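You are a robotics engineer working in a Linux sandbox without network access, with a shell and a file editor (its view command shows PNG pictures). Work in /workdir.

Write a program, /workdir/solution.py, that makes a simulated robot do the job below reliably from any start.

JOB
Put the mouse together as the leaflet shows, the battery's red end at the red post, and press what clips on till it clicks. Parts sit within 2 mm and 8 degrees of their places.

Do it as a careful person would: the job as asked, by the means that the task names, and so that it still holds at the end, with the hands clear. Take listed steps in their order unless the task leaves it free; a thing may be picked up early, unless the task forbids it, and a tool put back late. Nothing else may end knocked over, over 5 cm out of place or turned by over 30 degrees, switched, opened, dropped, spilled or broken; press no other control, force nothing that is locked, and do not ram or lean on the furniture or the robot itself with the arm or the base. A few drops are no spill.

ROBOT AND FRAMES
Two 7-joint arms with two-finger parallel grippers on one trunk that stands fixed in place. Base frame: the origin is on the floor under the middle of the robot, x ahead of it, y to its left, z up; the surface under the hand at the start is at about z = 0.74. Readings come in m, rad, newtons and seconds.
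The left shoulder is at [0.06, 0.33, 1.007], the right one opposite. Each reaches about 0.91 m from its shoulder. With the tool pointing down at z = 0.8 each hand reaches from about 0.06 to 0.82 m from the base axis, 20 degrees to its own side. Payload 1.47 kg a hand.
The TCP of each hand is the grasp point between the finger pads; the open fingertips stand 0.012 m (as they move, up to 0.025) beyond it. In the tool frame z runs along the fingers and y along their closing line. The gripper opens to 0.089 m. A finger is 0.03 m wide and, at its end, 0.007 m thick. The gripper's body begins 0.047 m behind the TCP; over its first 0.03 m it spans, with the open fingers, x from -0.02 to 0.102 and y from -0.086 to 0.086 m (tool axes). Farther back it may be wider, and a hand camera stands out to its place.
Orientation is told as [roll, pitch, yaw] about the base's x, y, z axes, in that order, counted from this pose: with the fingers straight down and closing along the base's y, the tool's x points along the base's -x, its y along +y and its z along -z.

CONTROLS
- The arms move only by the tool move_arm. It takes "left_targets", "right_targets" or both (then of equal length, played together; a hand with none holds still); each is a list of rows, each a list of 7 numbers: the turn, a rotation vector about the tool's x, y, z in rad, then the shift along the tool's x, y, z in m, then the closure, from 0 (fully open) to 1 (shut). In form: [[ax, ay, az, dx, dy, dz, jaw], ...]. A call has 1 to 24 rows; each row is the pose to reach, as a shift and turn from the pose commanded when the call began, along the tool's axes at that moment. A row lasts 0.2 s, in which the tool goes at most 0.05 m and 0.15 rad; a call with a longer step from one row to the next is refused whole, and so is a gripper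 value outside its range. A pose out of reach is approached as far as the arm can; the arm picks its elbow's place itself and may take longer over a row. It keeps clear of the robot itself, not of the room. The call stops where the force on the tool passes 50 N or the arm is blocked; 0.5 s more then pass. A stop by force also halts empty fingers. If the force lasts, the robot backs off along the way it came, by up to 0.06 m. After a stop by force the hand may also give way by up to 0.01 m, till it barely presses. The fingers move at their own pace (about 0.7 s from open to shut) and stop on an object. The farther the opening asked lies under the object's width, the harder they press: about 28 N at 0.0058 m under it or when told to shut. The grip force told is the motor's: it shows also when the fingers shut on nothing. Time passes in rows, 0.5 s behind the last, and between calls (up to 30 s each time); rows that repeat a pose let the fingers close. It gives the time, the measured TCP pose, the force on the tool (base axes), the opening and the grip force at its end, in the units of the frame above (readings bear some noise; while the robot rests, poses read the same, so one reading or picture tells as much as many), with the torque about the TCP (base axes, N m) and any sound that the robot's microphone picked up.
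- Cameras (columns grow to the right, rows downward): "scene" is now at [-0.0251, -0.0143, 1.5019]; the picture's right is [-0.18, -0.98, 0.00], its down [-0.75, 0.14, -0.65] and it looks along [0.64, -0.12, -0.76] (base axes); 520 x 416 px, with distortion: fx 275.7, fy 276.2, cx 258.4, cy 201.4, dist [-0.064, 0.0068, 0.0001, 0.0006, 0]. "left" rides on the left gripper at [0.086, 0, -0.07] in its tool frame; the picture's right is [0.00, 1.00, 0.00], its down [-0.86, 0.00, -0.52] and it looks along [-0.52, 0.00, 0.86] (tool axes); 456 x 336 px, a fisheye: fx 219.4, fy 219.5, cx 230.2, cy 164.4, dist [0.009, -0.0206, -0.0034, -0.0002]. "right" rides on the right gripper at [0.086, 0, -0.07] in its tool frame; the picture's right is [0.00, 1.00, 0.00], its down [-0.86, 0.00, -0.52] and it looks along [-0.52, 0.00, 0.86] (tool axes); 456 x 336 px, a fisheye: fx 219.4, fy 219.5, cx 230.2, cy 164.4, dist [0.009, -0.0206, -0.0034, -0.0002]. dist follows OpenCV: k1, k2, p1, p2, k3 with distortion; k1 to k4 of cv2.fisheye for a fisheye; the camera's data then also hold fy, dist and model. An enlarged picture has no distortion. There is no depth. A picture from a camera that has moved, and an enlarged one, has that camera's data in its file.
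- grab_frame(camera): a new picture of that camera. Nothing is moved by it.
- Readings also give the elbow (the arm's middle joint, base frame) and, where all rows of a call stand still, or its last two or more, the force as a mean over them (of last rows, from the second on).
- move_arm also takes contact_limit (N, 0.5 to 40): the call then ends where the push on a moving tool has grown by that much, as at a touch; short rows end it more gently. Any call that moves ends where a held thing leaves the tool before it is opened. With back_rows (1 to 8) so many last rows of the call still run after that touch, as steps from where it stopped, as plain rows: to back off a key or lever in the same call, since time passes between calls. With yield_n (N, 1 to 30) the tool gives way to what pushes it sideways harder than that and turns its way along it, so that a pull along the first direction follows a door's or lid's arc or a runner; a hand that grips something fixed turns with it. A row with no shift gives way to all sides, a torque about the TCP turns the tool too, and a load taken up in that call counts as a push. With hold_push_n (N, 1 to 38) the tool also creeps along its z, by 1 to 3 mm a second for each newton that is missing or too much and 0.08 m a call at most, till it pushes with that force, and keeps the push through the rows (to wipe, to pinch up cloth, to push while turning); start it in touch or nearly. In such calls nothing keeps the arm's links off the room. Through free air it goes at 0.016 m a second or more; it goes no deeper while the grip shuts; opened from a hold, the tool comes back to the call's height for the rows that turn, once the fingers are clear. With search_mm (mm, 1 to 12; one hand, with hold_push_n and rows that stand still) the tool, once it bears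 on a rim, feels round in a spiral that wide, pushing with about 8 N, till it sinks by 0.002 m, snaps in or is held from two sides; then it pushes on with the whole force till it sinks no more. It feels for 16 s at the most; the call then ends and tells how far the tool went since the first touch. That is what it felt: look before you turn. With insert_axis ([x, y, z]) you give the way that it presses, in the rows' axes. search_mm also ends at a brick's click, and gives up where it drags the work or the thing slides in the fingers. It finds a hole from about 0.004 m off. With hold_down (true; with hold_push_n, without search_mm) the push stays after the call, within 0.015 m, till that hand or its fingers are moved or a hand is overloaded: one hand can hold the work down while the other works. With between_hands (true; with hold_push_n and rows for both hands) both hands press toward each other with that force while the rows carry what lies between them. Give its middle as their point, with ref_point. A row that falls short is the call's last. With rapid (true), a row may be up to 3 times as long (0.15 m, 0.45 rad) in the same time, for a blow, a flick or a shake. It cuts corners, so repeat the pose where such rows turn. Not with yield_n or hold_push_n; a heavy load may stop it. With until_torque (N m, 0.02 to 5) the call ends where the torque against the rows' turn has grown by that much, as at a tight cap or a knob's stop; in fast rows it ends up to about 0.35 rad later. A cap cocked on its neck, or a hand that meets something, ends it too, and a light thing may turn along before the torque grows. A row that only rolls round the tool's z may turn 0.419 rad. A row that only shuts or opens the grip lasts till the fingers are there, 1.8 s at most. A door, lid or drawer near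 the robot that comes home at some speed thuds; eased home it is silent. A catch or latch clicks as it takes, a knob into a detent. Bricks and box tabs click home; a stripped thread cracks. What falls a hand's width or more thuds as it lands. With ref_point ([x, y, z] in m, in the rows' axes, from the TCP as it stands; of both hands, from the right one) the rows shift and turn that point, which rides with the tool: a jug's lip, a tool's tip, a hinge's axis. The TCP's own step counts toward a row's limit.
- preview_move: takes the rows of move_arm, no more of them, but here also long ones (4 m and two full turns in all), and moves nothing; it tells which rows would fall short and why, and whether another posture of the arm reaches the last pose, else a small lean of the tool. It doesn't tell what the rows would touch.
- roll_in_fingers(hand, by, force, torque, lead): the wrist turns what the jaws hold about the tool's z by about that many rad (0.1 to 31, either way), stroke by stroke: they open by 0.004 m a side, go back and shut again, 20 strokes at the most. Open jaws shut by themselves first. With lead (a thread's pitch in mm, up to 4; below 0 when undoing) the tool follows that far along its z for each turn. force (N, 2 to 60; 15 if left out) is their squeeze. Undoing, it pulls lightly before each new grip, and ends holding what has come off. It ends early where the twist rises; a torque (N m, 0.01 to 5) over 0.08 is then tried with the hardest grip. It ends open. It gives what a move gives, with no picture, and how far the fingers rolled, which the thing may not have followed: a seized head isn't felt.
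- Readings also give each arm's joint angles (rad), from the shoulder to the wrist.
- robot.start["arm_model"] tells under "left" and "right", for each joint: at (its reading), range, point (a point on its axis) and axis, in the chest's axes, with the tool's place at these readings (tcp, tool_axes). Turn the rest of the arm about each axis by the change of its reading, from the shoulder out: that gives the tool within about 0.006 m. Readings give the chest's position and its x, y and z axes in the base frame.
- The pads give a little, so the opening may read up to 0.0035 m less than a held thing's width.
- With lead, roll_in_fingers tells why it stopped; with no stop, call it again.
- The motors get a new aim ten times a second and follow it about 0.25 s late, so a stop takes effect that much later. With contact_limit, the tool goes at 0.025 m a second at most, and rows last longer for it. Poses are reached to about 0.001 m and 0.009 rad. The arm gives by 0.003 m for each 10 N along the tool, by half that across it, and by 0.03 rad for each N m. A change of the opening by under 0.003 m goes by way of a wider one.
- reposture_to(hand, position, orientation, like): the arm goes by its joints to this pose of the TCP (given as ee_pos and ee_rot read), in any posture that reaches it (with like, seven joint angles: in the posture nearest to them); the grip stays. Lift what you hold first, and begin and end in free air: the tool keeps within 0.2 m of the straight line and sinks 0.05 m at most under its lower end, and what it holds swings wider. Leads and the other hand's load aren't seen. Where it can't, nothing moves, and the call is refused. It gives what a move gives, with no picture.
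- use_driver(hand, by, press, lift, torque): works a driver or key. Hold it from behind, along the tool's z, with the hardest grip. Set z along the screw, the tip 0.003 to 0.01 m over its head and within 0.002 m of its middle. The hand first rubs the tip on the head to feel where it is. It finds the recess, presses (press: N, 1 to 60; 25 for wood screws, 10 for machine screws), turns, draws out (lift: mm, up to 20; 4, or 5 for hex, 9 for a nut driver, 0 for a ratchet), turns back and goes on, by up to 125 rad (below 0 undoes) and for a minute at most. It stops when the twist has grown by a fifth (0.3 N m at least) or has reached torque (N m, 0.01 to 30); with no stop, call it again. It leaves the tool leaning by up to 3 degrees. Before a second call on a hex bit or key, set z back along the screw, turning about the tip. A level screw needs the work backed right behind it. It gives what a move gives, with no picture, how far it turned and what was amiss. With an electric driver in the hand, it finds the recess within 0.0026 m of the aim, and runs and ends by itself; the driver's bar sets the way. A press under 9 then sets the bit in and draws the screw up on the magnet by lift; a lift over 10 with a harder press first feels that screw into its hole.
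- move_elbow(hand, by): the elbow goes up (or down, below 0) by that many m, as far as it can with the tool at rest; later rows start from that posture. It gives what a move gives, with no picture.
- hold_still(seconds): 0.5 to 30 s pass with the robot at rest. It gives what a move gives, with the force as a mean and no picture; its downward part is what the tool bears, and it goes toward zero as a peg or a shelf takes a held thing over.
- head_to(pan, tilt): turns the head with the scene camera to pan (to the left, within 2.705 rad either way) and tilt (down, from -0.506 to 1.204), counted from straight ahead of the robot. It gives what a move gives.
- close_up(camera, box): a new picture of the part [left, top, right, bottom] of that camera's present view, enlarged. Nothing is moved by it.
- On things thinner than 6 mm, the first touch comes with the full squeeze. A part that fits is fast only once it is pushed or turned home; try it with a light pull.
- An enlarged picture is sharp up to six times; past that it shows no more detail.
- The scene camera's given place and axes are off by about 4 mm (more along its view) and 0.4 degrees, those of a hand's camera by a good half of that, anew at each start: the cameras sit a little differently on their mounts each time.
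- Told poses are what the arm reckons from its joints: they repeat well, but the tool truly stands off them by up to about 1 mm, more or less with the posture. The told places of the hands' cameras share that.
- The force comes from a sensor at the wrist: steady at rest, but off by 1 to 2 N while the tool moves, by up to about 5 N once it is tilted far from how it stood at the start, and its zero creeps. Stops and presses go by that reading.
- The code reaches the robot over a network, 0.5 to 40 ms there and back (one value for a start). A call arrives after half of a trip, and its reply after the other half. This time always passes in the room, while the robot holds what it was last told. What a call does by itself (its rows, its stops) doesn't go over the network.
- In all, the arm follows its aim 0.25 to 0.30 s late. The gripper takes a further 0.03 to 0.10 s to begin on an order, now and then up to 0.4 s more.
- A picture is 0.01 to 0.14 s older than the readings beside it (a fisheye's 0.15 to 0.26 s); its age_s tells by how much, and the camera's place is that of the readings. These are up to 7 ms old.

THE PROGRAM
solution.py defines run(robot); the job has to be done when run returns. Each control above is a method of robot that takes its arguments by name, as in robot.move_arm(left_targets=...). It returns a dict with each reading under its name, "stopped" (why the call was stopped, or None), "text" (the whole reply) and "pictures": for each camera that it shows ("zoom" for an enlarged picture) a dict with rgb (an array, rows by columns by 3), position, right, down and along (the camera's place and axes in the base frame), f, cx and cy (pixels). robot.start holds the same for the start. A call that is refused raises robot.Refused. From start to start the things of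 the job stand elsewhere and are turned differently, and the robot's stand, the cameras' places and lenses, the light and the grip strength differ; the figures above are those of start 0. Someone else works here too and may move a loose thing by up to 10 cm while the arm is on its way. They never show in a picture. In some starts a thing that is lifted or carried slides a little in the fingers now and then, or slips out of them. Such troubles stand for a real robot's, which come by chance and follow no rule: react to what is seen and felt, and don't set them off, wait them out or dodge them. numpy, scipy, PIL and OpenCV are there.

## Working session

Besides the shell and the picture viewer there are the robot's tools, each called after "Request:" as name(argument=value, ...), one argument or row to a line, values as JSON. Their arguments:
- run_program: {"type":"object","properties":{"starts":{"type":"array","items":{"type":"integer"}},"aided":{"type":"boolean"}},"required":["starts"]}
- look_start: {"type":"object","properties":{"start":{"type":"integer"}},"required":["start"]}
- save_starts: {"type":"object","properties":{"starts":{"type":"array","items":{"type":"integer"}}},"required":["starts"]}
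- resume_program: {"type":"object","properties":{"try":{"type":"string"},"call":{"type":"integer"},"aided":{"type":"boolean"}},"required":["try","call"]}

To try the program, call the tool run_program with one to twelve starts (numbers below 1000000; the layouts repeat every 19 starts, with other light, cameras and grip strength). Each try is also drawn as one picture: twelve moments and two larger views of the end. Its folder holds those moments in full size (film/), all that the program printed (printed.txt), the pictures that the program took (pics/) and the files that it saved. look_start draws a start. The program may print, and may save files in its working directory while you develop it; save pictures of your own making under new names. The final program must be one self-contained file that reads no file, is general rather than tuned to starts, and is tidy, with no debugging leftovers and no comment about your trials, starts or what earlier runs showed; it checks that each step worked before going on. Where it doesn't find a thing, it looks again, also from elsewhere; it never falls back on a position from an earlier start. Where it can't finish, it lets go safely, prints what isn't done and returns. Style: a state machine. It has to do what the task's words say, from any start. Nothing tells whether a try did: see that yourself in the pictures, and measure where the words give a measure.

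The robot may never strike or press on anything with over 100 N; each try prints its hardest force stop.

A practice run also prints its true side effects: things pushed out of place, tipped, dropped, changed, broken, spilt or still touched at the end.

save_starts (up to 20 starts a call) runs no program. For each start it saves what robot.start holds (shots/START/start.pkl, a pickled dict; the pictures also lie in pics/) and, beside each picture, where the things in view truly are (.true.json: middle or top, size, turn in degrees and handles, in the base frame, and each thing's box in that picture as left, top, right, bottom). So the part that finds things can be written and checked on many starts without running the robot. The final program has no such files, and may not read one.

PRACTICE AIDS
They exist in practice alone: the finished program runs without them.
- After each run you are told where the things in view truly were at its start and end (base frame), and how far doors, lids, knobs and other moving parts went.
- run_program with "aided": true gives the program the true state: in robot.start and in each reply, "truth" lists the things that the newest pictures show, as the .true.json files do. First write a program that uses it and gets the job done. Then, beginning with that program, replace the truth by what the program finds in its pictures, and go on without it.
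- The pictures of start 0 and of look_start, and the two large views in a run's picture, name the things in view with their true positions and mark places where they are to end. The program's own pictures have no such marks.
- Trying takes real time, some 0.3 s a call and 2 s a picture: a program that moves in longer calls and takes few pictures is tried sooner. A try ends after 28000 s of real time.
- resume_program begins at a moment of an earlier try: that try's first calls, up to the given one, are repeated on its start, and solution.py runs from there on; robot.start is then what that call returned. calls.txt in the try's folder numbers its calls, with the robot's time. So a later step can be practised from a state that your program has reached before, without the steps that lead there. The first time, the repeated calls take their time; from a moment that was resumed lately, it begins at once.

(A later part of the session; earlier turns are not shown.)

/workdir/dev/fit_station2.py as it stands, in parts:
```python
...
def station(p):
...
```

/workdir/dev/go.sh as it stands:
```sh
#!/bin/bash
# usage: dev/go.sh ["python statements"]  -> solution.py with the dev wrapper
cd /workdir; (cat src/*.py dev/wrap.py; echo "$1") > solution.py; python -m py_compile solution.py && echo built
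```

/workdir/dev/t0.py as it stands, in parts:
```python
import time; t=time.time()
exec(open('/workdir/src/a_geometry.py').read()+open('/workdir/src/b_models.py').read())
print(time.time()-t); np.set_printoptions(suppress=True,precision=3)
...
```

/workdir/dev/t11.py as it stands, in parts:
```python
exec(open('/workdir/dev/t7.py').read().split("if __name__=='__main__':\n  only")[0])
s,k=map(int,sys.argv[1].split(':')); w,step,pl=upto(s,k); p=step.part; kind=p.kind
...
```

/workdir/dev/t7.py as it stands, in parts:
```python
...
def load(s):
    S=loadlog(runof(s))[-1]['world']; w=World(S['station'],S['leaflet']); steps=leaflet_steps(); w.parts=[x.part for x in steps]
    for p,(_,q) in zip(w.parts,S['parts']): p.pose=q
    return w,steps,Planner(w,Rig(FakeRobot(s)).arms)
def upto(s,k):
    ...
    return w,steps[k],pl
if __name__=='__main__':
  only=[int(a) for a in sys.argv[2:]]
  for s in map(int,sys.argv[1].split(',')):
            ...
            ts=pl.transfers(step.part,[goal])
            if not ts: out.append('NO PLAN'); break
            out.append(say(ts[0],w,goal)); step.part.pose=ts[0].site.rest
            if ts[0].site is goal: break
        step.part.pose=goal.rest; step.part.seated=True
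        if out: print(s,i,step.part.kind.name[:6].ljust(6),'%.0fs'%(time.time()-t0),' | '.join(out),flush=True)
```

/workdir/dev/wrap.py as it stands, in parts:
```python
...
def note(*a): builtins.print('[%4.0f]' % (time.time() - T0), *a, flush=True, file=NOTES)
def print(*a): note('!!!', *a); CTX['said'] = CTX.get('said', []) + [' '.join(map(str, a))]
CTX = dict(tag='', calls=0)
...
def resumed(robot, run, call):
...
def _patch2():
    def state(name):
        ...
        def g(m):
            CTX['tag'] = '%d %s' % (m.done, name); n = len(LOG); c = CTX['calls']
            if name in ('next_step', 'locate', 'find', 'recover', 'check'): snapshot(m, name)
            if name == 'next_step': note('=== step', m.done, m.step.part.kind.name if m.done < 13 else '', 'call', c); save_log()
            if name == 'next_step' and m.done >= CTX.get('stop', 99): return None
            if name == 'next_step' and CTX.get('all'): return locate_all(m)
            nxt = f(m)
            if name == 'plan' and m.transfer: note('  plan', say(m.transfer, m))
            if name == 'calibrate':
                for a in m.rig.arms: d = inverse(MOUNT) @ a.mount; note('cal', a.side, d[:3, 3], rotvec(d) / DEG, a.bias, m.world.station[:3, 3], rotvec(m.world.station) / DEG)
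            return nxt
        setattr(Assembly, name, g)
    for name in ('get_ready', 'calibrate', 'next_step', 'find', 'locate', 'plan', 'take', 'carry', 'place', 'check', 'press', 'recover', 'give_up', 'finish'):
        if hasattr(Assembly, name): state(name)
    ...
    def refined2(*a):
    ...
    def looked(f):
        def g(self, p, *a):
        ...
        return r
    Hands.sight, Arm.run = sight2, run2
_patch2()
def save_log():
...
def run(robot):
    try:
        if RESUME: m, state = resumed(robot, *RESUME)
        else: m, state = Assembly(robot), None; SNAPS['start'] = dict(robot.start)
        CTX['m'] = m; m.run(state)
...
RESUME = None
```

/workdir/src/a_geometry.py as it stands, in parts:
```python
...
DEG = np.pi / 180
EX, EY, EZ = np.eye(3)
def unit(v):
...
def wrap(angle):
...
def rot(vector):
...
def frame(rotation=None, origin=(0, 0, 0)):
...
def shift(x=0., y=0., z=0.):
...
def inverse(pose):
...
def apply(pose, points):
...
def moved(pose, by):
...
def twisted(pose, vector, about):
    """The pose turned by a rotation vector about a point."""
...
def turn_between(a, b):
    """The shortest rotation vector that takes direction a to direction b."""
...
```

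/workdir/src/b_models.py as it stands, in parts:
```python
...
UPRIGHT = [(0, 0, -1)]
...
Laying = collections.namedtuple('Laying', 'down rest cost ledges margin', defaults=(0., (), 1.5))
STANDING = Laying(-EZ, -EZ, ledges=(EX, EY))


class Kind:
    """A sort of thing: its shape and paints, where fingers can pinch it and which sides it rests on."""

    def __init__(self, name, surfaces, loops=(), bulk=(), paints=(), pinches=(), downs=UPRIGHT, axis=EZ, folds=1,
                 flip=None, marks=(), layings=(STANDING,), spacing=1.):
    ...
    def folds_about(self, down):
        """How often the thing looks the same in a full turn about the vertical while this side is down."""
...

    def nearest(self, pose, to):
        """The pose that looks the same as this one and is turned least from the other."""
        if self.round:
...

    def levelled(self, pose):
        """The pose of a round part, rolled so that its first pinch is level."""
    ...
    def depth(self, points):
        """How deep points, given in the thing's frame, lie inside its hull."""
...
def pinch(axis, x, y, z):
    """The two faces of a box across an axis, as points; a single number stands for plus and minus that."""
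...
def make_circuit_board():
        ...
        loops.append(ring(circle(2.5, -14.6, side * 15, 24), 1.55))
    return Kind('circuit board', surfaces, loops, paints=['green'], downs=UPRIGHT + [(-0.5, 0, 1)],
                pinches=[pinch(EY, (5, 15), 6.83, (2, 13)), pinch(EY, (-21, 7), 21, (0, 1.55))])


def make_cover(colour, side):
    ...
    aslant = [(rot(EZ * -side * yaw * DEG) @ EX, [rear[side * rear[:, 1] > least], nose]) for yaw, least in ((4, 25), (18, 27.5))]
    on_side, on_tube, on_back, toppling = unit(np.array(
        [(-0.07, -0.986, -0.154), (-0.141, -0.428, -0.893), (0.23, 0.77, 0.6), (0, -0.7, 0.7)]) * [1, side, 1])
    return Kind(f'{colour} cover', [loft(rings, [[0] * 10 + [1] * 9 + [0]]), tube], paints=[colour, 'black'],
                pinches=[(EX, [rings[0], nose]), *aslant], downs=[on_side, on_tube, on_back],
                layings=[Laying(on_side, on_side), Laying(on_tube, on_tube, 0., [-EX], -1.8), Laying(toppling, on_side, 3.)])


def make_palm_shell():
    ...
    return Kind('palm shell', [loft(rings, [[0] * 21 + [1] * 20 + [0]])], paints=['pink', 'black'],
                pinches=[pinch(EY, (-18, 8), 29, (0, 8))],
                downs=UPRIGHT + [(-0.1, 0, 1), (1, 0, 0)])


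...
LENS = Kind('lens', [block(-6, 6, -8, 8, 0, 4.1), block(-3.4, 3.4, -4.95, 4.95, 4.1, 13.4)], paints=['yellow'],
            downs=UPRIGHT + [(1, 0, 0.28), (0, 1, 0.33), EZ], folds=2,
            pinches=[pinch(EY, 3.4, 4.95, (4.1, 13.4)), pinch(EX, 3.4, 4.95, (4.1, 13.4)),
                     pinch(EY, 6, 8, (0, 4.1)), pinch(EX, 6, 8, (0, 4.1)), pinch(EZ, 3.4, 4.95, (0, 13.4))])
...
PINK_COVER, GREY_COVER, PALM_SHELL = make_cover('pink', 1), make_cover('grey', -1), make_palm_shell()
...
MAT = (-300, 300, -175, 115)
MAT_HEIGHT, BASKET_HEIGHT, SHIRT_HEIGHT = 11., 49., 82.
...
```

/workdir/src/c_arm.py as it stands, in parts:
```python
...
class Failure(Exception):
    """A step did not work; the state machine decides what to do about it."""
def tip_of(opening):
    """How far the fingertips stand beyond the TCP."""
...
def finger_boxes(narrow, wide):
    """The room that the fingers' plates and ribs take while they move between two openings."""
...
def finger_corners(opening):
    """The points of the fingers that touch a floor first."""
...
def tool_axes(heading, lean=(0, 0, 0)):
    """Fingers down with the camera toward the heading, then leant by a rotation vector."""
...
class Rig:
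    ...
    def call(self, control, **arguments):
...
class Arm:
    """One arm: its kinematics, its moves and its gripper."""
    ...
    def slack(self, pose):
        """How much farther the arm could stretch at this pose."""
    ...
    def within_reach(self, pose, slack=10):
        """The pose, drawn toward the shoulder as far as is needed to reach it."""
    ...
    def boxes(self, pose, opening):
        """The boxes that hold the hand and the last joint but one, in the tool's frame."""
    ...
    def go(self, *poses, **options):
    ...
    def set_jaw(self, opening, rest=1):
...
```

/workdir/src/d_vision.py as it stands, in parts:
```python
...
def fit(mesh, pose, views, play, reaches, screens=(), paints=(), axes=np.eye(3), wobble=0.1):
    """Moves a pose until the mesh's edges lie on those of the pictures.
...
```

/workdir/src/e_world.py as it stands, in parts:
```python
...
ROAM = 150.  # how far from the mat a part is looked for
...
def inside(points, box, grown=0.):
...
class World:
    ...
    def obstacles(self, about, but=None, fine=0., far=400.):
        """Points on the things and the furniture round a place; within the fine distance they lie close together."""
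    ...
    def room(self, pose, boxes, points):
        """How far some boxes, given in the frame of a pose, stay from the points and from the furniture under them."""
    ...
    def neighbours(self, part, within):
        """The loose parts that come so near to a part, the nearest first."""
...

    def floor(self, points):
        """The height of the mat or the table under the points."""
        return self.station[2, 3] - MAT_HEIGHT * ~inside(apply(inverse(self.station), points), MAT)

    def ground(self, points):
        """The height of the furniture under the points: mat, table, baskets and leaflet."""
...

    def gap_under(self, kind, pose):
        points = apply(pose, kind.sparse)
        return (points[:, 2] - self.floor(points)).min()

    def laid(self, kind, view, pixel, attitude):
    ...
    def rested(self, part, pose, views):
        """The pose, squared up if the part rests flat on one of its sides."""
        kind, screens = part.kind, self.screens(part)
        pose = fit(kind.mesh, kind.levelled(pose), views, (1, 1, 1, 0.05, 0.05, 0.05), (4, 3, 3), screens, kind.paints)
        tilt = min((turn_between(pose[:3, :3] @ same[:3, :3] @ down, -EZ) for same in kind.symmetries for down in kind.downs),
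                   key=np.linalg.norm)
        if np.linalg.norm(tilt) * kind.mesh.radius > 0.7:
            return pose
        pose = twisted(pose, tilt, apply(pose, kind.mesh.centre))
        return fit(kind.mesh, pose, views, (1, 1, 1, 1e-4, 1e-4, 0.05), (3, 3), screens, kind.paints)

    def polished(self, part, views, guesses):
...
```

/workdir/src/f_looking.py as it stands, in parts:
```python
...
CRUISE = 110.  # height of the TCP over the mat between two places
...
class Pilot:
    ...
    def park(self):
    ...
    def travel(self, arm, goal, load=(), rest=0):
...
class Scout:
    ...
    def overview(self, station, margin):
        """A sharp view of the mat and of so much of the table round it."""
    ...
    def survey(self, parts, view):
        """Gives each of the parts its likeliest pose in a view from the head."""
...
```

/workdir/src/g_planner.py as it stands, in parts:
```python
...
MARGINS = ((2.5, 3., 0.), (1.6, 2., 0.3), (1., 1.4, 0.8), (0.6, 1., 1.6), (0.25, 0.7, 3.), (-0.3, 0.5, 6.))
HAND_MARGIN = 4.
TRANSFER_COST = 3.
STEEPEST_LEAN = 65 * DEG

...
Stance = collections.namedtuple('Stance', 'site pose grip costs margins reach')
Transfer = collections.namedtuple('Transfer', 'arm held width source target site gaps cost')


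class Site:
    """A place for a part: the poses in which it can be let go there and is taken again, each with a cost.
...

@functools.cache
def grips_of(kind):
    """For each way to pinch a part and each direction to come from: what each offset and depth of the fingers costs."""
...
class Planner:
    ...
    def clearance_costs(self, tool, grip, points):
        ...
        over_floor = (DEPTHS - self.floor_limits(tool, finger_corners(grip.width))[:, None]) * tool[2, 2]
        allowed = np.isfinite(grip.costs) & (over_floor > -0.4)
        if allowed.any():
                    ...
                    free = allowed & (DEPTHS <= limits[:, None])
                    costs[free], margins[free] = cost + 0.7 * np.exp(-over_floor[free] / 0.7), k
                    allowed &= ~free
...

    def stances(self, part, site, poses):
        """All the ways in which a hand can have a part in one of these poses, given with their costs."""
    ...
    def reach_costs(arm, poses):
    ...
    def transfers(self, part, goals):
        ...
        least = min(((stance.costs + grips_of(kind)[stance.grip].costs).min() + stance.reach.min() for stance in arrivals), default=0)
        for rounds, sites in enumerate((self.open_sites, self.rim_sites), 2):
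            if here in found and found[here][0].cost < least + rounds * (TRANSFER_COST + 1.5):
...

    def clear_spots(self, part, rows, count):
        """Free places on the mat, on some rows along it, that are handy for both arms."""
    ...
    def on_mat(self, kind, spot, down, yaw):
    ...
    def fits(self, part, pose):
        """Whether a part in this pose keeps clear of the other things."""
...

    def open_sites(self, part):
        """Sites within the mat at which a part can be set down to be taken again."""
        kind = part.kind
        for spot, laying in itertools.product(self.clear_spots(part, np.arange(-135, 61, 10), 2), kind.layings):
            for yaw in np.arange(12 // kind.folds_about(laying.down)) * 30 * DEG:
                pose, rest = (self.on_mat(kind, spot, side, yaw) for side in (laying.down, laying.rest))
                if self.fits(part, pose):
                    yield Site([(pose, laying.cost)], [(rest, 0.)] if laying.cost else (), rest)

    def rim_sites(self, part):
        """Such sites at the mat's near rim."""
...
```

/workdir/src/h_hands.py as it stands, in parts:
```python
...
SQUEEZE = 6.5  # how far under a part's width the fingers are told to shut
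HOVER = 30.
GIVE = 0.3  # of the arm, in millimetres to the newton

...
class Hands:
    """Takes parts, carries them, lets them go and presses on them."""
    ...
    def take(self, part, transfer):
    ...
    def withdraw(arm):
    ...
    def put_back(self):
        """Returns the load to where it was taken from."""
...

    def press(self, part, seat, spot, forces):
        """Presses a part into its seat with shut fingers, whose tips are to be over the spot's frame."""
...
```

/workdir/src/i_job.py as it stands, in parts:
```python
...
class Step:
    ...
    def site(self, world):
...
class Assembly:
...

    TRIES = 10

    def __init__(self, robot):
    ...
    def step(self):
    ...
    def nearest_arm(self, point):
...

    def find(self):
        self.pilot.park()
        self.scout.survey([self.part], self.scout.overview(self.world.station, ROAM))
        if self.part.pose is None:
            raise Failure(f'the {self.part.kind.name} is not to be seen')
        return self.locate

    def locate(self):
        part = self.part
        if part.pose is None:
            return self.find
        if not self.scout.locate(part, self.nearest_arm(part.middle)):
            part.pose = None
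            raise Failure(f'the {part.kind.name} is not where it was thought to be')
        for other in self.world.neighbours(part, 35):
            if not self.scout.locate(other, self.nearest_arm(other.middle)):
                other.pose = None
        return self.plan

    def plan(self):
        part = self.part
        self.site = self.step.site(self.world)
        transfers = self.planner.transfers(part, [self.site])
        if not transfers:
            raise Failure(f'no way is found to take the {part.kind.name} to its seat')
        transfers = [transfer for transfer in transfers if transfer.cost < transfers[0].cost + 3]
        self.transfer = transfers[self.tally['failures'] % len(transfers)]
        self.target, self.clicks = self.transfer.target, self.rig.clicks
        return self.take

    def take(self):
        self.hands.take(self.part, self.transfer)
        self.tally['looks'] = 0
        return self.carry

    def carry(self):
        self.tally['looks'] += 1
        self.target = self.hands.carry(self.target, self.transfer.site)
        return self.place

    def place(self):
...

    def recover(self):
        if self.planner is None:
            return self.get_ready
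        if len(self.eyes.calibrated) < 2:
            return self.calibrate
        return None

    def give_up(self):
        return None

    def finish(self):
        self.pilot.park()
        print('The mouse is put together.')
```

```bash
cd /workdir && python - <<'EOF'
import re
def sub(fn,a,b):
    s=open(fn).read(); assert s.count(a)==1,(fn,a,s.count(a)); open(fn,'w').write(s.replace(a,b))
sub('src/b_models.py',"""    on_side, on_tube, on_back, toppling =""","""    by_corners = rot(EY * 29 * DEG) @ EX, [rear[side * rear[:, 1] < 12.5], nose[nose[:, 2] < 2.5]]
    by_tube = pinch(EX, (10.9, 18.1), (side * 15, side * 15), (6.7, 20))
    on_side, on_tube, on_back, toppling =""")
sub('src/b_models.py',"pinches=[(EX, [rings[0], nose]), *aslant], downs","pinches=[(EX, [rings[0], nose]), *aslant, by_corners, by_tube], downs")
sub('src/b_models.py',"""    def nearest(self, pose, to):""","""    def side_down(self, pose):
        \"\"\"Of the sides that the thing can rest on, the one that is most nearly down in a pose.\"\"\"
        return min((same[:3, :3] @ down for same in self.symmetries for down in self.downs), key=lambda down: pose[2, :3] @ down)

    def nearest(self, pose, to):""")
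sub('src/e_world.py',"""    def floor(self, points):
        \"\"\"The height of the mat or the table under the points.\"\"\"
        return self.station[2, 3] - MAT_HEIGHT * ~inside(apply(inverse(self.station), points), MAT)
""","""    def floor(self, points, grown=0.):
        \"\"\"The height of the mat or the table under the points.\"\"\"
        return self.station[2, 3] - MAT_HEIGHT * ~inside(apply(inverse(self.station), points), MAT, grown)
""")
sub('src/e_world.py',"""    def gap_under(self, kind, pose):
        points = apply(pose, kind.sparse)
        return (points[:, 2] - self.floor(points)).min()
""","""    def gap_under(self, kind, pose, doubt=0.):
        \"\"\"How far a part is above the floor, as little as the doubt about the mat's rim allows.\"\"\"
        points = apply(pose, kind.sparse)
        return np.clip(0, *((points[:, 2] - self.floor(points, grown)).min() for grown in (doubt, -doubt)))
""")
sub('src/e_world.py',"""        tilt = min((turn_between(pose[:3, :3] @ same[:3, :3] @ down, -EZ) for same in kind.symmetries for down in kind.downs),
                   key=np.linalg.norm)
        if np.linalg.norm(tilt) * kind.mesh.radius > 0.7:
            return pose
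        pose = twisted(pose, tilt, apply(pose, kind.mesh.centre))
        return fit(kind.mesh, pose, views, (1, 1, 1, 1e-4, 1e-4, 0.05), (3, 3), screens, kind.paints)
""","""        tilt = turn_between(pose[:3, :3] @ kind.side_down(pose), -EZ)
        if np.linalg.norm(tilt) * kind.mesh.radius < 0.7:
            pose = twisted(pose, tilt, apply(pose, kind.mesh.centre))
            pose = fit(kind.mesh, pose, views, (1, 1, 1, 1e-4, 1e-4, 0.05), (3, 3), screens, kind.paints)
        gap = self.gap_under(kind, pose, 1.)
        return moved(pose, -gap * EZ) if abs(gap) < 1.2 else pose
""")
sub('src/e_world.py','"""The pose, squared up if the part rests flat on one of its sides."""','"""The pose, squared up if the part rests flat on one of its sides, and set on the floor if it is nearly there."""')
sub('src/g_planner.py',"enumerate((self.open_sites, self.rim_sites), 2)","enumerate((self.open_sites, self.rim_sites, self.lying_sites), 2)")
sub('src/g_planner.py',"""    def open_sites(self, part):
        \"\"\"Sites within the mat at which a part can be set down to be taken again.\"\"\"
        kind = part.kind
        for spot, laying in itertools.product(self.clear_spots(part, np.arange(-135, 61, 10), 2), kind.layings):
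            for yaw in np.arange(12 // kind.folds_about(laying.down)) * 30 * DEG:
                pose, rest = (self.on_mat(kind, spot, side, yaw) for side in (laying.down, laying.rest))
                if self.fits(part, pose):
                    yield Site([(pose, laying.cost)], [(rest, 0.)] if laying.cost else (), rest)
""","""    def open_sites(self, part, layings=None):
        \"\"\"Sites within the mat at which a part can be set down to be taken again.\"\"\"
        kind = part.kind
        for spot, laying in itertools.product(self.clear_spots(part, np.arange(-135, 61, 10), 2), layings or kind.layings):
            for yaw in np.arange(12 // kind.folds_about(laying.down)) * 30 * DEG:
                pose, rest = (self.on_mat(kind, spot, side, yaw) for side in (laying.down, laying.rest))
                if self.fits(part, pose):
                    yield Site([(pose, laying.cost)], [(rest, 0.)] if laying.cost else (), pose)

    def lying_sites(self, part):
        \"\"\"Such sites for the part with the side down that it lies on now.\"\"\"
        down = part.kind.side_down(part.kind.levelled(part.pose))
        return self.open_sites(part, [Laying(down, down)]) if all(down @ laying.down < 0.99 for laying in part.kind.layings) else ()
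""")
sub('src/g_planner.py',"over_floor > -0.4","over_floor > -0.6")
sub('dev/t7.py',"step.part.pose=ts[0].site.rest\n","step.part.pose=ts[0].site.departures[0][0] if ts[0].site.departures else ts[0].site.rest\n")
sub('dev/t7.py',"for p,(_,q) in zip(w.parts,S['parts']): p.pose=q\n","for p,(_,q) in zip(w.parts,S['parts']): g=w.gap_under(p.kind,q,1.); p.pose=moved(q,-g*EZ) if abs(g)<1.2 else q\n")
EOF
(python dev/t7.py 1,7,10,13 10 11 > /tmp/p1.txt; python dev/t7.py 3 3 >> /tmp/p1.txt; python dev/t7.py 7 7 >> /tmp/p1.txt) & (python dev/t7.py 11,16,14,9 10 11 > /tmp/p2.txt;python dev/t7.py 8 4 >> /tmp/p2.txt; python dev/t7.py 18 9 >> /tmp/p2.txt); wait; cat /tmp/p1.txt /tmp/p2.txt
```

```text
1 10 pink c 27s l>rim[-0.1-0.4-0.9] c22 w50 1/54 g1.4,2.0^0 | r>S c10 w53 17/10 g1.4,1.0^2
1 11 grey c 1s NO PLAN
7 10 pink c 26s r>rim[-0.1-0.4-0.9] c20 w50 9/64 g3.0,2.0^0 | r>S c10 w53 27/0 g2.0,1.4^5
7 11 grey c 0s NO PLAN
10 10 pink c 22s r>rim[-0.1-0.4-0.9] c20 w50 9/64 g3.0,2.0^0 | r>S c10 w53 37/10 g2.0,1.0^2
10 11 grey c 43s r>mat[-0.11.-0.2] c30 w58 60/60 g2.0,3.0^0 | r>rim[-0.10.4-0.9] c19 w50 1/54 g3.0,2.0^0 | r>S c9 w53 27/0 g2.0,1.4^5
13 10 pink c 0s NO PLAN
13 11 grey c 0s NO PLAN
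3 3 weight 17s r>mat[0.1.-0.] c18 w12 20/20 g3.0,3.0^0 | r>mat c13 w12 60/30 g3.0,3.0^0 | r>S c5 w12 0/0 g3.0,2.0^0
7 7 micros 9s l>mat[0.1.-0.] c19 w13 0/0 g3.0,3.0^0 | l>S c13 w13 60/30 g3.0,0.7^0
11 10 pink c 28s l>mat[-0.1-0.4-0.9] c20 w53 62/7 g3.0,3.0^0 | r>S c9 w53 37/10 g3.0,1.0^2
11 11 grey c 69s r>mat[0.2-0.80.6] c32 w7 30/22 g1.4,3.0^0 | l>mat[0.0.70.7] c25 w7 63/35 g3.0,3.0^0 | l>S c15 w53 62/20 g3.0,1.0^5
16 10 pink c 23s r>rim[-0.1-0.4-0.9] c19 w50 9/64 g3.0,2.0^0 | r>S c10 w53 37/10 g2.0,1.0^2
16 11 grey c 34s l>mat[-0.11.-0.2] c25 w58 30/30 g3.0,3.0^0 | l>S c15 w53 62/20 g3.0,1.0^5
14 10 pink c 28s r>mat[-0.-0.70.7] c33 w49 41/15 g3.0,3.0^0 | l>rim[-0.1-0.4-0.9] c20 w50 1/54 g3.0,2.0^0 | l>S c10 w53 37/10 g2.0,1.0^2
14 11 grey c 16s r>rim[-0.10.4-0.9] c18 w50 35/27 g3.0,2.0^0 | r>S c9 w53 27/0 g2.0,1.4^5
9 10 pink c 29s r>mat[-0.-0.70.7] c32 w49 39/15 g3.0,3.0^0 | r>rim[-0.1-0.4-0.9] c19 w50 1/54 g3.0,2.0^0 | r>S c10 w53 27/0 g2.0,1.4^5
9 11 grey c 26s r>mat[-0.0.70.7] c26 w53 33/29 g2.0,3.0^0 | l>S c15 w53 62/20 g3.0,1.0^5
8 4 lens   8s NO PLAN
18 9 speed  5s l>mat[0.1.-0.] c15 w13 23/20 g3.0,3.0^0 | l>S c10 w13 60/30 g3.0,1.0^0
```

```bash
cd /workdir && cat > dev/t12.py <<'EOF'
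exec(open('/workdir/dev/t7.py').read().split("if __name__=='__main__':\n  only")[0])
s,k=map(int,sys.argv[1].split(':')); w,step,pl=upto(s,k); p=step.part; kind=p.kind; G=grips_of(kind)
print('mid',apply(inverse(w.station),p.middle),'down',-p.pose[2,:3],kind.side_down(p.pose))
def lst(name,st):
    d={}
    for x in st:
        c=(x.costs+G[x.grip].costs).min()+x.reach.min()
        if np.isfinite(c): d[x.grip]=min(d.get(x.grip,99),c)
    print(name,' '.join('%d:w%.0f%s:%.0f'%(g,G[g].width,str(np.round(G[g].pose[:3,2],1)).replace(' ',''),c) for g,c in sorted(d.items()) if G[g].pose[:3,0].sum()>0)); return d
lst('here',pl.stances(p,None,[(p.pose,0.)]))
for f in (pl.open_sites,pl.rim_sites,pl.lying_sites): lst(f.__name__,[x for site in f(p) for x in pl.stances(p,site,site.arrivals)])
g=step.site(w); lst('goal',pl.stances(p,g,g.arrivals))
EOF
python dev/t12.py 8:4
```

```text
mid [  24.23 -196.24   -5.92] down [0.96 0.   0.27] [0.96 0.   0.27]
here 19:w10[-1.0.0.2]:3 21:w10[-0.90.0.3]:2 23:w10[-0.90.0.5]:2 25:w10[-0.80.0.6]:3 69:w16[-0.90.-0.3]:2 73:w16[-1.0.-0.]:2 75:w16[-1.0.0.2]:1 77:w16[-0.90.0.3]:1 79:w16[-0.90.0.5]:1 81:w16[-0.80.0.6]:1 83:w16[-0.60.0.8]:2 85:w16[-0.50.0.9]:2 87:w16[-0.30.0.9]:3 137:w13[-0.60.80.]:5 139:w13[-0.80.60.]:5 141:w13[-0.90.50.]:5 143:w13[-0.90.30.]:4 145:w13[-1.0.20.]:4 147:w13[-1.0.0.]:4 149:w13[-1.-0.20.]:4 151:w13[-0.9-0.30.]:4 153:w13[-0.9-0.50.]:4
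open_sites 2:w10[-0.20.-1.]:1 4:w10[-0.30.-0.9]:1 6:w10[-0.50.-0.9]:2 8:w10[-0.60.-0.8]:2 9:w10[-0.80.-0.6]:3 11:w10[-0.90.-0.5]:3 27:w7[0.0.-1.]:1 28:w7[0.0.2-1.]:1 30:w7[0.0.3-0.9]:1 32:w7[0.0.5-0.9]:2 34:w7[0.0.6-0.8]:2 36:w7[0.0.8-0.6]:3 38:w7[0.0.9-0.5]:3 58:w16[-0.20.-1.]:4 60:w16[-0.30.-0.9]:4 62:w16[-0.50.-0.9]:4 64:w16[-0.60.-0.8]:4 65:w16[-0.80.-0.6]:5 67:w16[-0.90.-0.5]:5 92:w12[0.0.-1.]:3 93:w12[0.0.2-1.]:4 95:w12[0.0.3-0.9]:4 97:w12[0.0.5-0.9]:4 99:w12[0.0.6-0.8]:4 101:w12[0.0.8-0.6]:5 103:w12[0.0.9-0.5]:5
rim_sites 2:w10[-0.20.-1.]:1 4:w10[-0.30.-0.9]:2 6:w10[-0.50.-0.9]:2 8:w10[-0.60.-0.8]:3 9:w10[-0.80.-0.6]:3 11:w10[-0.90.-0.5]:3 27:w7[0.0.-1.]:1 28:w7[0.0.2-1.]:1 30:w7[0.0.3-0.9]:2 32:w7[0.0.5-0.9]:2 34:w7[0.0.6-0.8]:3 36:w7[0.0.8-0.6]:3 38:w7[0.0.9-0.5]:3 58:w16[-0.20.-1.]:4 60:w16[-0.30.-0.9]:4 62:w16[-0.50.-0.9]:4 64:w16[-0.60.-0.8]:5 65:w16[-0.80.-0.6]:5 67:w16[-0.90.-0.5]:5 92:w12[0.0.-1.]:4 93:w12[0.0.2-1.]:4 95:w12[0.0.3-0.9]:4 97:w12[0.0.5-0.9]:4 99:w12[0.0.6-0.8]:5 101:w12[0.0.8-0.6]:5 103:w12[0.0.9-0.5]:5
lying_sites 19:w10[-1.0.0.2]:3 21:w10[-0.90.0.3]:2 23:w10[-0.90.0.5]:2 25:w10[-0.80.0.6]:2 69:w16[-0.90.-0.3]:1 71:w16[-1.0.-0.2]:1 73:w16[-1.0.-0.]:1 75:w16[-1.0.0.2]:1 77:w16[-0.90.0.3]:1 79:w16[-0.90.0.5]:1 81:w16[-0.80.0.6]:1 83:w16[-0.60.0.8]:1 85:w16[-0.50.0.9]:2 87:w16[-0.30.0.9]:2 89:w16[-0.20.1.]:3 135:w13[-0.50.90.]:5 137:w13[-0.60.80.]:5 139:w13[-0.80.60.]:5 141:w13[-0.90.50.]:4 143:w13[-0.90.30.]:4 145:w13[-1.0.20.]:4 147:w13[-1.0.0.]:4 149:w13[-1.-0.20.]:4 151:w13[-0.9-0.30.]:4 153:w13[-0.9-0.50.]:4 155:w13[-0.8-0.60.]:4 156:w13[-0.6-0.80.]:5 158:w13[-0.5-0.90.]:5
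goal 2:w10[-0.20.-1.]:5 4:w10[-0.30.-0.9]:5 6:w10[-0.50.-0.9]:7 8:w10[-0.60.-0.8]:7 9:w10[-0.80.-0.6]:8 11:w10[-0.90.-0.5]:9
```

```bash
cd /workdir && cat > dev/sub.py <<'EOF'
def sub(fn,a,b):
    fn='/workdir/'+fn; s=open(fn).read(); assert s.count(a)==1,(fn,a[:60],s.count(a)); open(fn,'w').write(s.replace(a,b))
def between(fn,a,b,new):
    fn='/workdir/'+fn; s=open(fn).read(); assert s.count(a)==1,(fn,a,s.count(a)); i=s.index(a); j=s.index(b,i+1) if b else len(s); open(fn,'w').write(s[:i]+new+s[j:])
EOF
python - <<'EOF'
exec(open('/workdir/dev/sub.py').read())
sub('src/b_models.py',"""STANDING = Laying(-EZ, -EZ, ledges=(EX, EY))
""","""STANDING = Laying(-EZ, -EZ, ledges=(EX, EY))


def standing_up(*sides):
    \"\"\"Layings for a part that stands up by itself when it is let go with one of these sides down.\"\"\"
    return [STANDING] + [Laying(unit(side), -EZ, 1.5) for side in sides]
""")
sub('src/b_models.py',"""downs=UPRIGHT + [(-0.5, 0, 1)],
""","""downs=UPRIGHT + [(-0.5, 0, 1)],
                layings=standing_up((-1.3, 0, -1), (1.3, 0, -1)),
""")
sub('src/b_models.py',"""                pinches=[pinch(EY, (-18, 8), 29, (0, 8))],
                downs=UPRIGHT + [(-0.1, 0, 1), (1, 0, 0)])""","""                pinches=[pinch(EY, (-18, 8), 29, (0, 8))], downs=UPRIGHT + [(-0.1, 0, 1), EX],
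                layings=standing_up((1, 0, -1), (-2.5, 0, -1)))""")
sub('src/b_models.py',"""(0, 1, 0.33), EZ], folds=2,
""","""(0, 1, 0.33), EZ], folds=2, layings=standing_up((0.6, 0, -1), (0, 0.6, -1)),
""")
sub('src/g_planner.py',"costs[free], margins[free] = cost + 0.7 * np.exp(-over_floor[free] / 0.7), k",
 "costs[free], margins[free] = cost + 0.7 * np.exp(-over_floor[free] / 0.7) - 6 * np.minimum(over_floor[free], 0), k")
sub('src/g_planner.py',"enumerate((self.open_sites, self.rim_sites, self.lying_sites), 2)","enumerate((self.open_sites, self.rim_sites, self.other_sites), 2)")
sub('src/g_planner.py',"layings or kind.layings):","layings or steady):")
sub('src/g_planner.py',"""        kind = part.kind
        for spot, laying in itertools.product(self.clear_spots(part, np.arange""","""        kind, steady = part.kind, [laying for laying in part.kind.layings if not laying.cost]
        for spot, laying in itertools.product(self.clear_spots(part, np.arange""")
between('src/g_planner.py',"    def lying_sites","    def rim_sites",'''    def other_sites(self, part):
        """Such sites for the part as it topples to rest, and with the other sides down that it can rest on."""
        layings = part.kind.layings
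        lying = [Laying(down, down) for down in part.kind.downs if all(down @ laying.down < 0.99 for laying in layings)]
        return self.open_sites(part, lying + [laying for laying in layings if laying.cost] or layings)

''')
sub('src/g_planner.py',"""gaps cost')
""","""gaps cost')
Shove = collections.namedtuple('Shove', 'arm start sweep outcome')
""")
open('/workdir/src/g_planner.py','a').write('''
    def shove(self, part, skip):
        """A push that takes a part to where it is easier to grip, leaving out so many of the best; or None."""
        aims = [self.slid(part, rot(EZ * heading * DEG) @ self.world.station[:3, 0] * length)
                for heading, length in itertools.product(range(0, 360, 30), (14, 28, 50, 80))]
        aims = sorted((aim for aim in aims if aim), key=lambda aim: aim[0])
        shoves = ((cost + paddle[0], Shove(*paddle[1:], sweep, outcome)) for cost, sweep, outcome in aims
                  if (paddle := self.paddle(part, sweep)))
        shoves = sorted(itertools.islice(shoves, 5), key=lambda entry: entry[0])
        return shoves[skip % len(shoves)][1] if shoves else None

    def slid(self, part, sweep):
        """How poorly a part would lie after sliding by the sweep, the sweep and that pose; None if it cannot slide so."""
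        world, kind = self.world, part.kind
        others = world.obstacles(part.middle, part, far=200)
        steps = [moved(part.pose, share * sweep) for share in np.linspace(0, 1, 7)]
        nearness = [kind.depth(apply(inverse(pose), others)).max(initial=-60) for pose in steps]
        sunk = [(world.ground(points) > points[:, 2] + 1).mean() for points in (apply(pose, kind.sparse) for pose in steps)]
        pose = kind.levelled(steps[-1])
        pose = twisted(pose, turn_between(pose[:3, :3] @ kind.side_down(pose), -EZ), apply(pose, kind.mesh.centre))
        points = apply(pose, kind.sparse)
        if (max(nearness) > max(nearness[0] + 0.5, -4) or max(sunk) > sunk[0] + 0.01
                or np.ptp([world.floor(points, grown) for grown in (-5, 5)])):
            return None
        pose = moved(pose, -world.gap_under(kind, pose) * EZ)
        costs = [(stance.costs + grips_of(kind)[stance.grip].costs).min() + stance.reach.min()
                 for stance in self.stances(part, None, [(pose, 0.)])]
        ease = np.log(1e-5 + np.exp(-np.array(costs)).sum())
        return 0.02 * np.linalg.norm(sweep) + 0.05 * max(nearness[-1], -50) - ease, sweep, pose

    def paddle(self, part, sweep):
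        """The cheapest way for shut fingers to push a part by the sweep: its cost, the arm and its first pose; or None."""
        world, way, cloud = self.world, unit(sweep), apply(part.pose, part.kind.cloud)
        others, fingers = world.obstacles(part.middle, part, 70), finger_boxes(0, 0)
        leans = [np.zeros(3)] + [rot(EZ * k * 45 * DEG) @ way * lean * DEG for k in range(8) for lean in (18, 34, 48)]
        tools = [frame(tool_axes(np.arctan2(way[1], way[0]) + heading * DEG, lean), part.middle)
                 for heading in (0, 60, 90, 120, 180, 240, 270, 300) for lean in leans]
        tools = [tool @ shift(z=-tip_of(0)) for tool in tools]
        awkward = [2 * (1 + tool[2, 2]) + 1.5 * (1 - abs(tool[:3, 1] @ way)) + 2 * abs(tool[2, 0]) for tool in tools]
        costs = np.array([self.reach_costs(arm, tools) + awkward for arm in self.arms])
        low, high, best = cloud[:, 2].min(), cloud[:, 2].max(), (np.inf,)
        for a, k in zip(*np.unravel_index(np.argsort(costs, axis=None)[:60], costs.shape)):
            arm, corners = self.arms[a], apply(tools[k], finger_corners(0))
            edge = corners[corners[:, 2] < corners[:, 2].min() + 1].mean(0)
            for height in np.linspace(low + 3, high - 0.8, 7):
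                cost = costs[a, k] + 3 * ((height - low) / (high - low)) ** 2
                if cost >= best[0]:
                    break
                tool = moved(tools[k], [*(part.middle - edge)[:2], height - corners[:, 2].min()])
                behind = clear_behind(apply(inverse(tool), cloud), fingers, way @ tool[:3, :3])
                start = moved(tool, -(behind + min(2, high - height)) * way) if behind > -np.inf else None
                if start is not None:
                    poses = [moved(start, HOVER * EZ)] + [moved(start, share * (sweep + 2 * way)) for share in np.linspace(0, 1, 5)]
                    if all(arm.slack(pose) > 4 and world.room(pose, arm.boxes(pose, 0), others) > 1 for pose in poses):
                        best = cost, arm, start
        return best if best[0] < np.inf else None
''')
sub('src/g_planner.py','''@functools.cache
def grips_of''','''def clear_behind(points, boxes, way):
    """How far back against a way some boxes must be for all the points to lie ahead of them."""
    crossings = np.sort((boxes[:, None] - points[:, None]) / np.where(np.abs(way) < 1e-9, 1e-9, way), axis=2)
    entry, leave = crossings[:, :, 0].max(2), crossings[:, :, 1].min(2)
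    return leave[entry < leave].max(initial=-np.inf)


@functools.cache
def grips_of''')
sub('src/h_hands.py','HOVER = 30.\n','')
sub('src/g_planner.py','HAND_MARGIN = 4.\n','HAND_MARGIN = 4.\nHOVER = 30.\n')
sub('dev/t7.py',"if not ts: out.append('NO PLAN'); break\n","""if not ts:
                sh=pl.shove(step.part,0)
                if not sh: out.append('NO PLAN'); break
                c=apply(sh.start,finger_corners(0))[:,2].min()-apply(step.part.pose,step.part.kind.sparse)[:,2].min()
                out.append('shove %s %s z%s y%s h%.1f'%(sh.arm.side[0],np.round(sh.sweep@w.station[:3,:3])[:2],np.round(sh.start[:3,2]@w.station[:3,:3],1),np.round(sh.start[:3,1]@w.station[:3,:3],1),c)); step.part.pose=sh.outcome; continue
""")
EOF
(python dev/t7.py 1,7,13 11 > /tmp/p1.txt;  python dev/t7.py 5 12 >> /tmp/p1.txt) 2>&1 & (python dev/t7.py 11 1 > /tmp/p2.txt;python dev/t7.py 8 4 >> /tmp/p2.txt; python dev/t7.py 13,14 10 >> /tmp/p2.txt;  python dev/t7.py 16 11 >> /tmp/p2.txt) 2>&1; wait; cat /tmp/p1.txt /tmp/p2.txt
```

```text
1 11 grey c 48s shove l [ -0. -50.] z[-0.  0. -1.] y[-0. -1. -0.] h13.8 | r>rim[-0.10.4-0.9] c20 w50 1/54 g3.0,1.4^0 | r>S c9 w53 37/10 g2.0,1.0^2
7 11 grey c 28s shove r [-43. -25.] z[ 0.  0. -1.] y[0.9 0.5 0. ] h3.0 | r>rim[-0.10.4-0.9] c20 w50 1/54 g3.0,1.4^0 | r>S c9 w53 27/0 g2.0,1.4^5
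13 11 grey c 4s NO PLAN
5 12 palm s 12s shove r [-14.  24.] z[ 0.  0. -1.] y[ 0.5 -0.9 -0. ] h3.0 | r>S c5 w58 0/0 g3.0,2.0^0
11 1 batter 39s shove l [  7. -12.] z[-0.4  0.6 -0.7] y[-0.1 -0.8 -0.6] h13.1 | l>mat c12 w50 30/0 g2.0,3.0^0 | r>S c7 w14 0/0 g3.0,1.4^5
8 4 lens   45s r>mat[-0.5-0.-0.9] c16 w16 16/59 g3.0,3.0^0 | r>S c8 w10 0/0 g3.0,1.0^0
13 10 pink c 25s shove r [-24. -14.] z[ 0.3  0.2 -1. ] y[0.8 0.5 0.3] h3.0 | l>rim[-0.1-0.4-0.9] c21 w50 61/9 g3.0,0.7^0 | r>S c10 w53 27/0 g2.0,1.4^5
14 10 pink c 36s r>mat[-0.-0.70.7] c37 w49 41/15 g3.0,3.0^0 | l>rim[-0.1-0.4-0.9] c21 w50 1/54 g3.0,1.4^0 | l>S c10 w53 37/10 g2.0,1.0^2
16 11 grey c 39s r>mat[-0.11.-0.2] c29 w58 40/40 g3.0,3.0^0 | r>rim[-0.10.4-0.9] c20 w50 1/54 g3.0,2.0^0 | r>S c9 w53 27/0 g2.0,1.4^5
```

```bash
cd /workdir && python dev/t11.py 13:11 | awk '!/\[inf inf\]/' | cut -c1-150; python - <<'EOF'
exec(open('/workdir/dev/t7.py').read().split("if __name__=='__main__':\n  only")[0])
w,step,pl=upto(13,11); p=step.part; P=apply(inverse(w.station)@p.pose,p.kind.cloud)
print('lowest on mat',P[P[:,1]<115][P[P[:,1]<115][:,2].argmin()],'lowest',P[P[:,2].argmin()], w.gap_under(p.kind,p.pose,1.))
print(apply(inverse(w.station)@p.pose,[(57.95,-12.76,0),(57.95,-7.65,8.4),(8.55,-29,0),(8.55,-7.65,31.5),(14.5,-15,6.7)]))
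EOF
```

```text
base [666.73 -47.72 750.75] mid [772.86 -42.84 756.04] leaf [ 18.  152.5   0. ] axes [[ 0.03 -0.95  0.31]
 [ 0.57 -0.24 -0.79]
 [ 0.82  0.2   0.54]]
w52.5 z [ 0.1  -0.67 -0.74] camz 0.67 slack [   8. -113.] [1.1 inf] over -1.6 hand 9.8 fing inf off 11.0 bestover -1.6
w52.5 z [ 0.1  -0.67 -0.74] camz -0.67 slack [   8. -113.] [1.1 inf] over -2.8 hand -12.8 fing inf off -8.0 bestover -1.6
w52.5 z [ 0.13 -0.78 -0.61] camz 0.79 slack [  19. -129.] [0.7 inf] over -1.1 hand 6.6 fing inf off 12.0 bestover -1.1
w52.5 z [ 0.16 -0.87 -0.46] camz 0.89 slack [  24. -145.] [0.6 inf] over -2.0 hand -5.5 fing inf off 11.0 bestover -2.0
w57.7 z [ 0.29  0.73 -0.62] camz 0.79 slack [-137.   66.] [inf 0.2] over -2.9 hand 6.9 fing inf off 14.0 bestover -2.9
w57.7 z [ 0.24  0.62 -0.75] camz -0.67 slack [-123.   56.] [inf 0.2] over -2.7 hand -28.5 fing inf off -14.0 bestover -2.7
w57.7 z [ 0.24  0.62 -0.75] camz 0.67 slack [-123.   56.] [inf 0.2] over -2.7 hand inf fing inf off 14.0 bestover -2.7
w57.7 z [ 0.19  0.49 -0.85] camz -0.53 slack [-111.   40.] [inf 0.3] over -2.6 hand -4.3 fing inf off -14.0 bestover -2.6
w57.7 z [ 0.19  0.49 -0.85] camz 0.53 slack [-111.   40.] [inf 0.2] over -2.6 hand inf fing inf off 14.0 bestover -2.6
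w57.7 z [ 0.13  0.35 -0.93] camz -0.37 slack [-100.   19.] [inf 0.6] over -2.6 hand inf fing inf off -14.0 bestover -2.6
w57.7 z [ 0.13  0.35 -0.93] camz 0.37 slack [-100.   19.] [inf 0.5] over -2.6 hand inf fing inf off 14.0 bestover -2.6
w57.7 z [ 0.32  0.82 -0.47] camz 0.88 slack [-151.   71.] [inf 0.3] over -2.6 hand -28.1 fing inf off 14.0 bestover -2.6
lowest on mat [-12.71  77.79  -1.36] lowest [ -8.83 121.78 -10.97] -1.3859447933009506
[[-13.76  78.23   0.09]
 [ -3.95  78.67   0.58]
 [-24.38 129.08  -2.36]
 [ 13.66 130.21  -2.23]
 [-10.72 121.41  -7.93]]
```

```bash
cd /workdir && python - <<'EOF'
exec(open('/workdir/dev/sub.py').read())
sub('src/b_models.py',"""    by_tube =""","""    by_feet = unit((0, side * 21.35, -31.5)), [np.array([rings[0][k], rings[0][19 - k]]) for k in (0, 9)]
    by_tube =""")
sub('src/b_models.py',"by_corners, by_tube], downs=[on_side, on_tube, on_back],","by_corners, by_feet, by_tube], downs=[on_side, on_tube, on_back],")
between('src/g_planner.py',"        pose = kind.levelled(steps[-1])","        costs = [(stance",'''        if max(nearness) > max(nearness[0] + 0.5, -4) or max(sunk) > sunk[0] + 0.01:
            return None
        pose = kind.levelled(steps[-1])
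        on_rim = np.ptp([world.floor(apply(pose, kind.sparse), grown) for grown in (-5, 5)]) > 0
        if not on_rim:
            pose = twisted(pose, turn_between(pose[:3, :3] @ kind.side_down(pose), -EZ), apply(pose, kind.mesh.centre))
            pose = moved(pose, -world.gap_under(kind, pose) * EZ)
''')
sub('src/g_planner.py',"0.05 * max(nearness[-1], -50) - ease, sweep","0.05 * max(nearness[-1], -50) + 5 * on_rim - ease, sweep")
sub('src/h_hands.py','''    def press(self, part, seat''','''    def shove(self, part, shove):
        """Pushes a part along the floor with shut fingers."""
        arm, way = shove.arm, unit(shove.sweep)
        arm.jaw = 0
        self.pilot.travel(arm, moved(shove.start, HOVER * EZ), rest=2)
        arm.go(moved(shove.start, 12 * EZ), stride=8, rest=2)
        arm.run([moved(shove.start, -0.7 * EZ)], stride=2, rest=1, contact_limit=3.)
        arm.run([moved(arm.aim, shove.sweep + 2 * way)], stride=2, rest=2, contact_limit=8.)
        part.pose = shove.outcome
        arm.go(moved(arm.aim, 3 * EZ - way), arm.within_reach(moved(arm.aim, HOVER * EZ - way), 4), stride=8)

    def clear(self, arm):
        """Gets a hand free after a step has failed."""
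        self.rig.call('hold_still', seconds=1.)
        if self.holding:
            self.put_back()
            return
        if self.load:
            part, fallen = self.load.part, arm.pose @ inverse(self.load.held)
            part.pose, self.load = moved(fallen, -self.pilot.world.gap_under(part.kind, fallen) * EZ), None
        arm.aim = arm.pose
        if arm.opening > arm.jaw + 1:
            arm.set_jaw(arm.opening + 4, rest=3)
        if arm.pose[2, 3] < self.pilot.world.station[2, 3] + CRUISE:
            self.withdraw(arm)

    def press(self, part, seat''')
between('src/i_job.py',"    def find(self):","    def take(self):",'''    def find(self):
        self.tally['searches'] += 1
        self.pilot.park()
        loose = [self.part] if self.tally['searches'] % 2 else [part for part in self.world.parts if not part.seated]
        self.scout.survey(loose, self.scout.overview(self.world.station, ROAM))
        if self.part.pose is None:
            raise Failure(f'the {self.part.kind.name} is not to be seen')
        return self.locate

    def locate(self):
        part = self.part
        if part.pose is None:
            return self.find
        if not self.scout.locate(part, self.nearest_arm(part.middle)):
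            part.pose = None
            raise Failure(f'the {part.kind.name} is not where it was thought to be')
        for other in self.world.neighbours(part, 35):
            if not self.scout.locate(other, self.nearest_arm(other.middle)):
                other.pose = None
        return self.plan

    def plan(self):
        self.tally['plans'] += 1
        if self.tally['plans'] > self.PLANS:
            return self.give_up
        self.site = self.step.site(self.world)
        transfers = self.planner.transfers(self.part, [self.site]) if self.tally['grabs'] < 3 else []
        if not transfers:
            return self.shove
        transfers = [transfer for transfer in transfers if transfer.cost < transfers[0].cost + 3]
        self.transfer = transfers[self.tally['grabs'] % len(transfers)]
        self.target, self.clicks = self.transfer.target, self.rig.clicks
        return self.take

    def shove(self):
        shove = self.planner.shove(self.part, self.tally['shoves'] // 2)
        self.tally['shoves'] += 1
        self.tally['grabs'] = 0
        if shove is None:
            raise Failure(f'the {self.part.kind.name} can neither be gripped nor pushed where it lies')
        self.hands.shove(self.part, shove)
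        return self.locate

''')
sub('src/i_job.py',"""        self.hands.take(self.part, self.transfer)
        self.tally['looks'] = 0
""","""        self.tally['grabs'] += 1
        self.hands.take(self.part, self.transfer)
        self.tally['grabs'] = self.tally['looks'] = self.tally['presses'] = 0
""")
sub('src/i_job.py',"    TRIES = 10\n","    TRIES, PLANS = 16, 20  # the most failures and plans for one part\n")
between('src/i_job.py',"    def recover(self):","    def finish",'''    def recover(self):
        if self.planner is None:
            return self.get_ready
        if self.pilot.out:
            self.hands.clear(self.pilot.out)
        return self.calibrate if len(self.eyes.calibrated) < 2 else self.locate

    def give_up(self):
        try:
            if self.pilot.out:
                self.hands.clear(self.pilot.out)
                self.pilot.park()
        except Failure as failure:
            print(f'give_up: {failure}')
        print('Not done; still to go in:', ', '.join(step.part.kind.name for step in self.steps[self.done:]))

''')
sub('dev/wrap.py',"'plan', 'take', 'carry'","'plan', 'shove', 'take', 'carry'")
sub('dev/wrap.py',"if name == 'plan' and m.transfer: note","if name == 'plan' and nxt == m.take: note")
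sub('dev/wrap.py',"    Hands.sight, Arm.run = sight2, run2\n","""    shove = Hands.shove
    def shove2(self, part, sh):
        R = CTX['m'].world.station[:3, :3]; note('  shove', sh.arm.side, sh.sweep @ R, 'z', sh.start[:3, 2] @ R, 'y', sh.start[:3, 1] @ R); return shove(self, part, sh)
    Hands.sight, Arm.run, Hands.shove = sight2, run2, shove2
""")
sub('dev/wrap.py',"        if RESUME: m, state = resumed(robot, *RESUME)\n","""        if RESUME == 'auto':
            import glob; key = lambda r: np.round([*r['left_joint angles'], *r['right_joint angles'], r['clock']], 3)
            m, state = resumed(robot, *CTX['pick'](robot))
        elif RESUME: m, state = resumed(robot, *RESUME)
""")
sub('dev/wrap.py',"""        if RESUME == 'auto':
            import glob; key = lambda r: np.round([*r['left_joint angles'], *r['right_joint angles'], r['clock']], 3)
            m, state = resumed(robot, *CTX['pick'](robot))
        elif RESUME:""","        if RESUME:")
EOF
python dev/t7.py 13 11; dev/go.sh
```

```text
13 11 grey c 174s shove r [-14.   0.] z[-0.2  0.2 -1. ] y[ 0.8 -0.5 -0.3] h14.0 | shove l [14. -0.] z[ 0.4  0.4 -0.8] y[0.7 0.4 0.5] h14.0 | shove r [-14.   0.] z[-0.2  0.2 -1. ] y[ 0.8 -0.5 -0.3] h14.0 | shove l [14. -0.] z[ 0.4  0.4 -0.8] y[0.7 0.4 0.5] h14.0 | shove r [-14.   0.] z[-0.2  0.2 -1. ] y[ 0.8 -0.5 -0.3] h14.0
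built
```

```bash
cd /workdir && python dev/t11.py 13:11 | grep w3 | cut -c1-150; python - <<'EOF'
exec(open('/workdir/dev/lib.py').read())
import collections
t=time.time(); print(collections.Counter(round(g.width,1) for g in grips_of(GREY_COVER)),time.time()-t)
a,f=GREY_COVER.pinches[4]; print(a,f,[x@a for x in f]); c=GREY_COVER.cloud; print((c@a).min(),(c@a).max(),c[(c@a).argmax()],c[(c@a).argmin()])
EOF
```

```text
w36.7 z [ 0.88  0.03 -0.47] camz 0.88 slack [52. 93.] [inf inf] over 5.1 hand -42.5 fing inf off 13.0 bestover 5.1
w36.7 z [ 0.79  0.02 -0.61] camz 0.79 slack [45. 88.] [inf inf] over 5.1 hand -24.4 fing inf off 13.0 bestover 5.1
w36.7 z [ 0.67  0.02 -0.74] camz -0.67 slack [32. 75.] [0.4 inf] over 5.0 hand -40.3 fing 11.1 off -13.0 bestover 5.0
w36.7 z [ 0.67  0.02 -0.74] camz 0.67 slack [32. 75.] [0.3 inf] over 5.0 hand inf fing 11.1 off 13.0 bestover 5.0
w36.7 z [ 0.53  0.01 -0.85] camz -0.53 slack [10. 52.] [1.1 0.3] over 5.0 hand -24.9 fing 6.4 off -13.0 bestover 5.0
w36.7 z [ 0.53  0.01 -0.85] camz 0.53 slack [10. 52.] [0.9 0.1] over 5.0 hand inf fing 6.4 off 13.0 bestover 5.0
w36.7 z [ 0.38  0.01 -0.93] camz -0.38 slack [-18.  22.] [inf 0.6] over 5.0 hand -2.1 fing 5.4 off -13.0 bestover 5.0
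w36.7 z [ 0.38  0.01 -0.93] camz 0.38 slack [-18.  22.] [inf 0.4] over 5.0 hand 4.9 fing 5.4 off 13.0 bestover 5.0
Counter({np.float64(49.4): 72, np.float64(50.5): 72, np.float64(57.7): 72, np.float64(36.7): 72, np.float64(52.5): 64, np.float64(7.2): 38}) 0.4877927303314209
[ 0.   -0.56 -0.83] [array([[  8.55, -29.  ,   0.  ],
       [  8.55, -27.12,   0.  ]]), array([[ 8.55, -7.65, 31.43],
       [ 8.55, -7.65, 29.5 ]])] [array([16.27, 15.22]), array([-21.72, -20.13])]
-21.67384055178352 16.269098096352145 [  8.66 -29.     0.  ] [ 8.81 -7.65 31.37]
```

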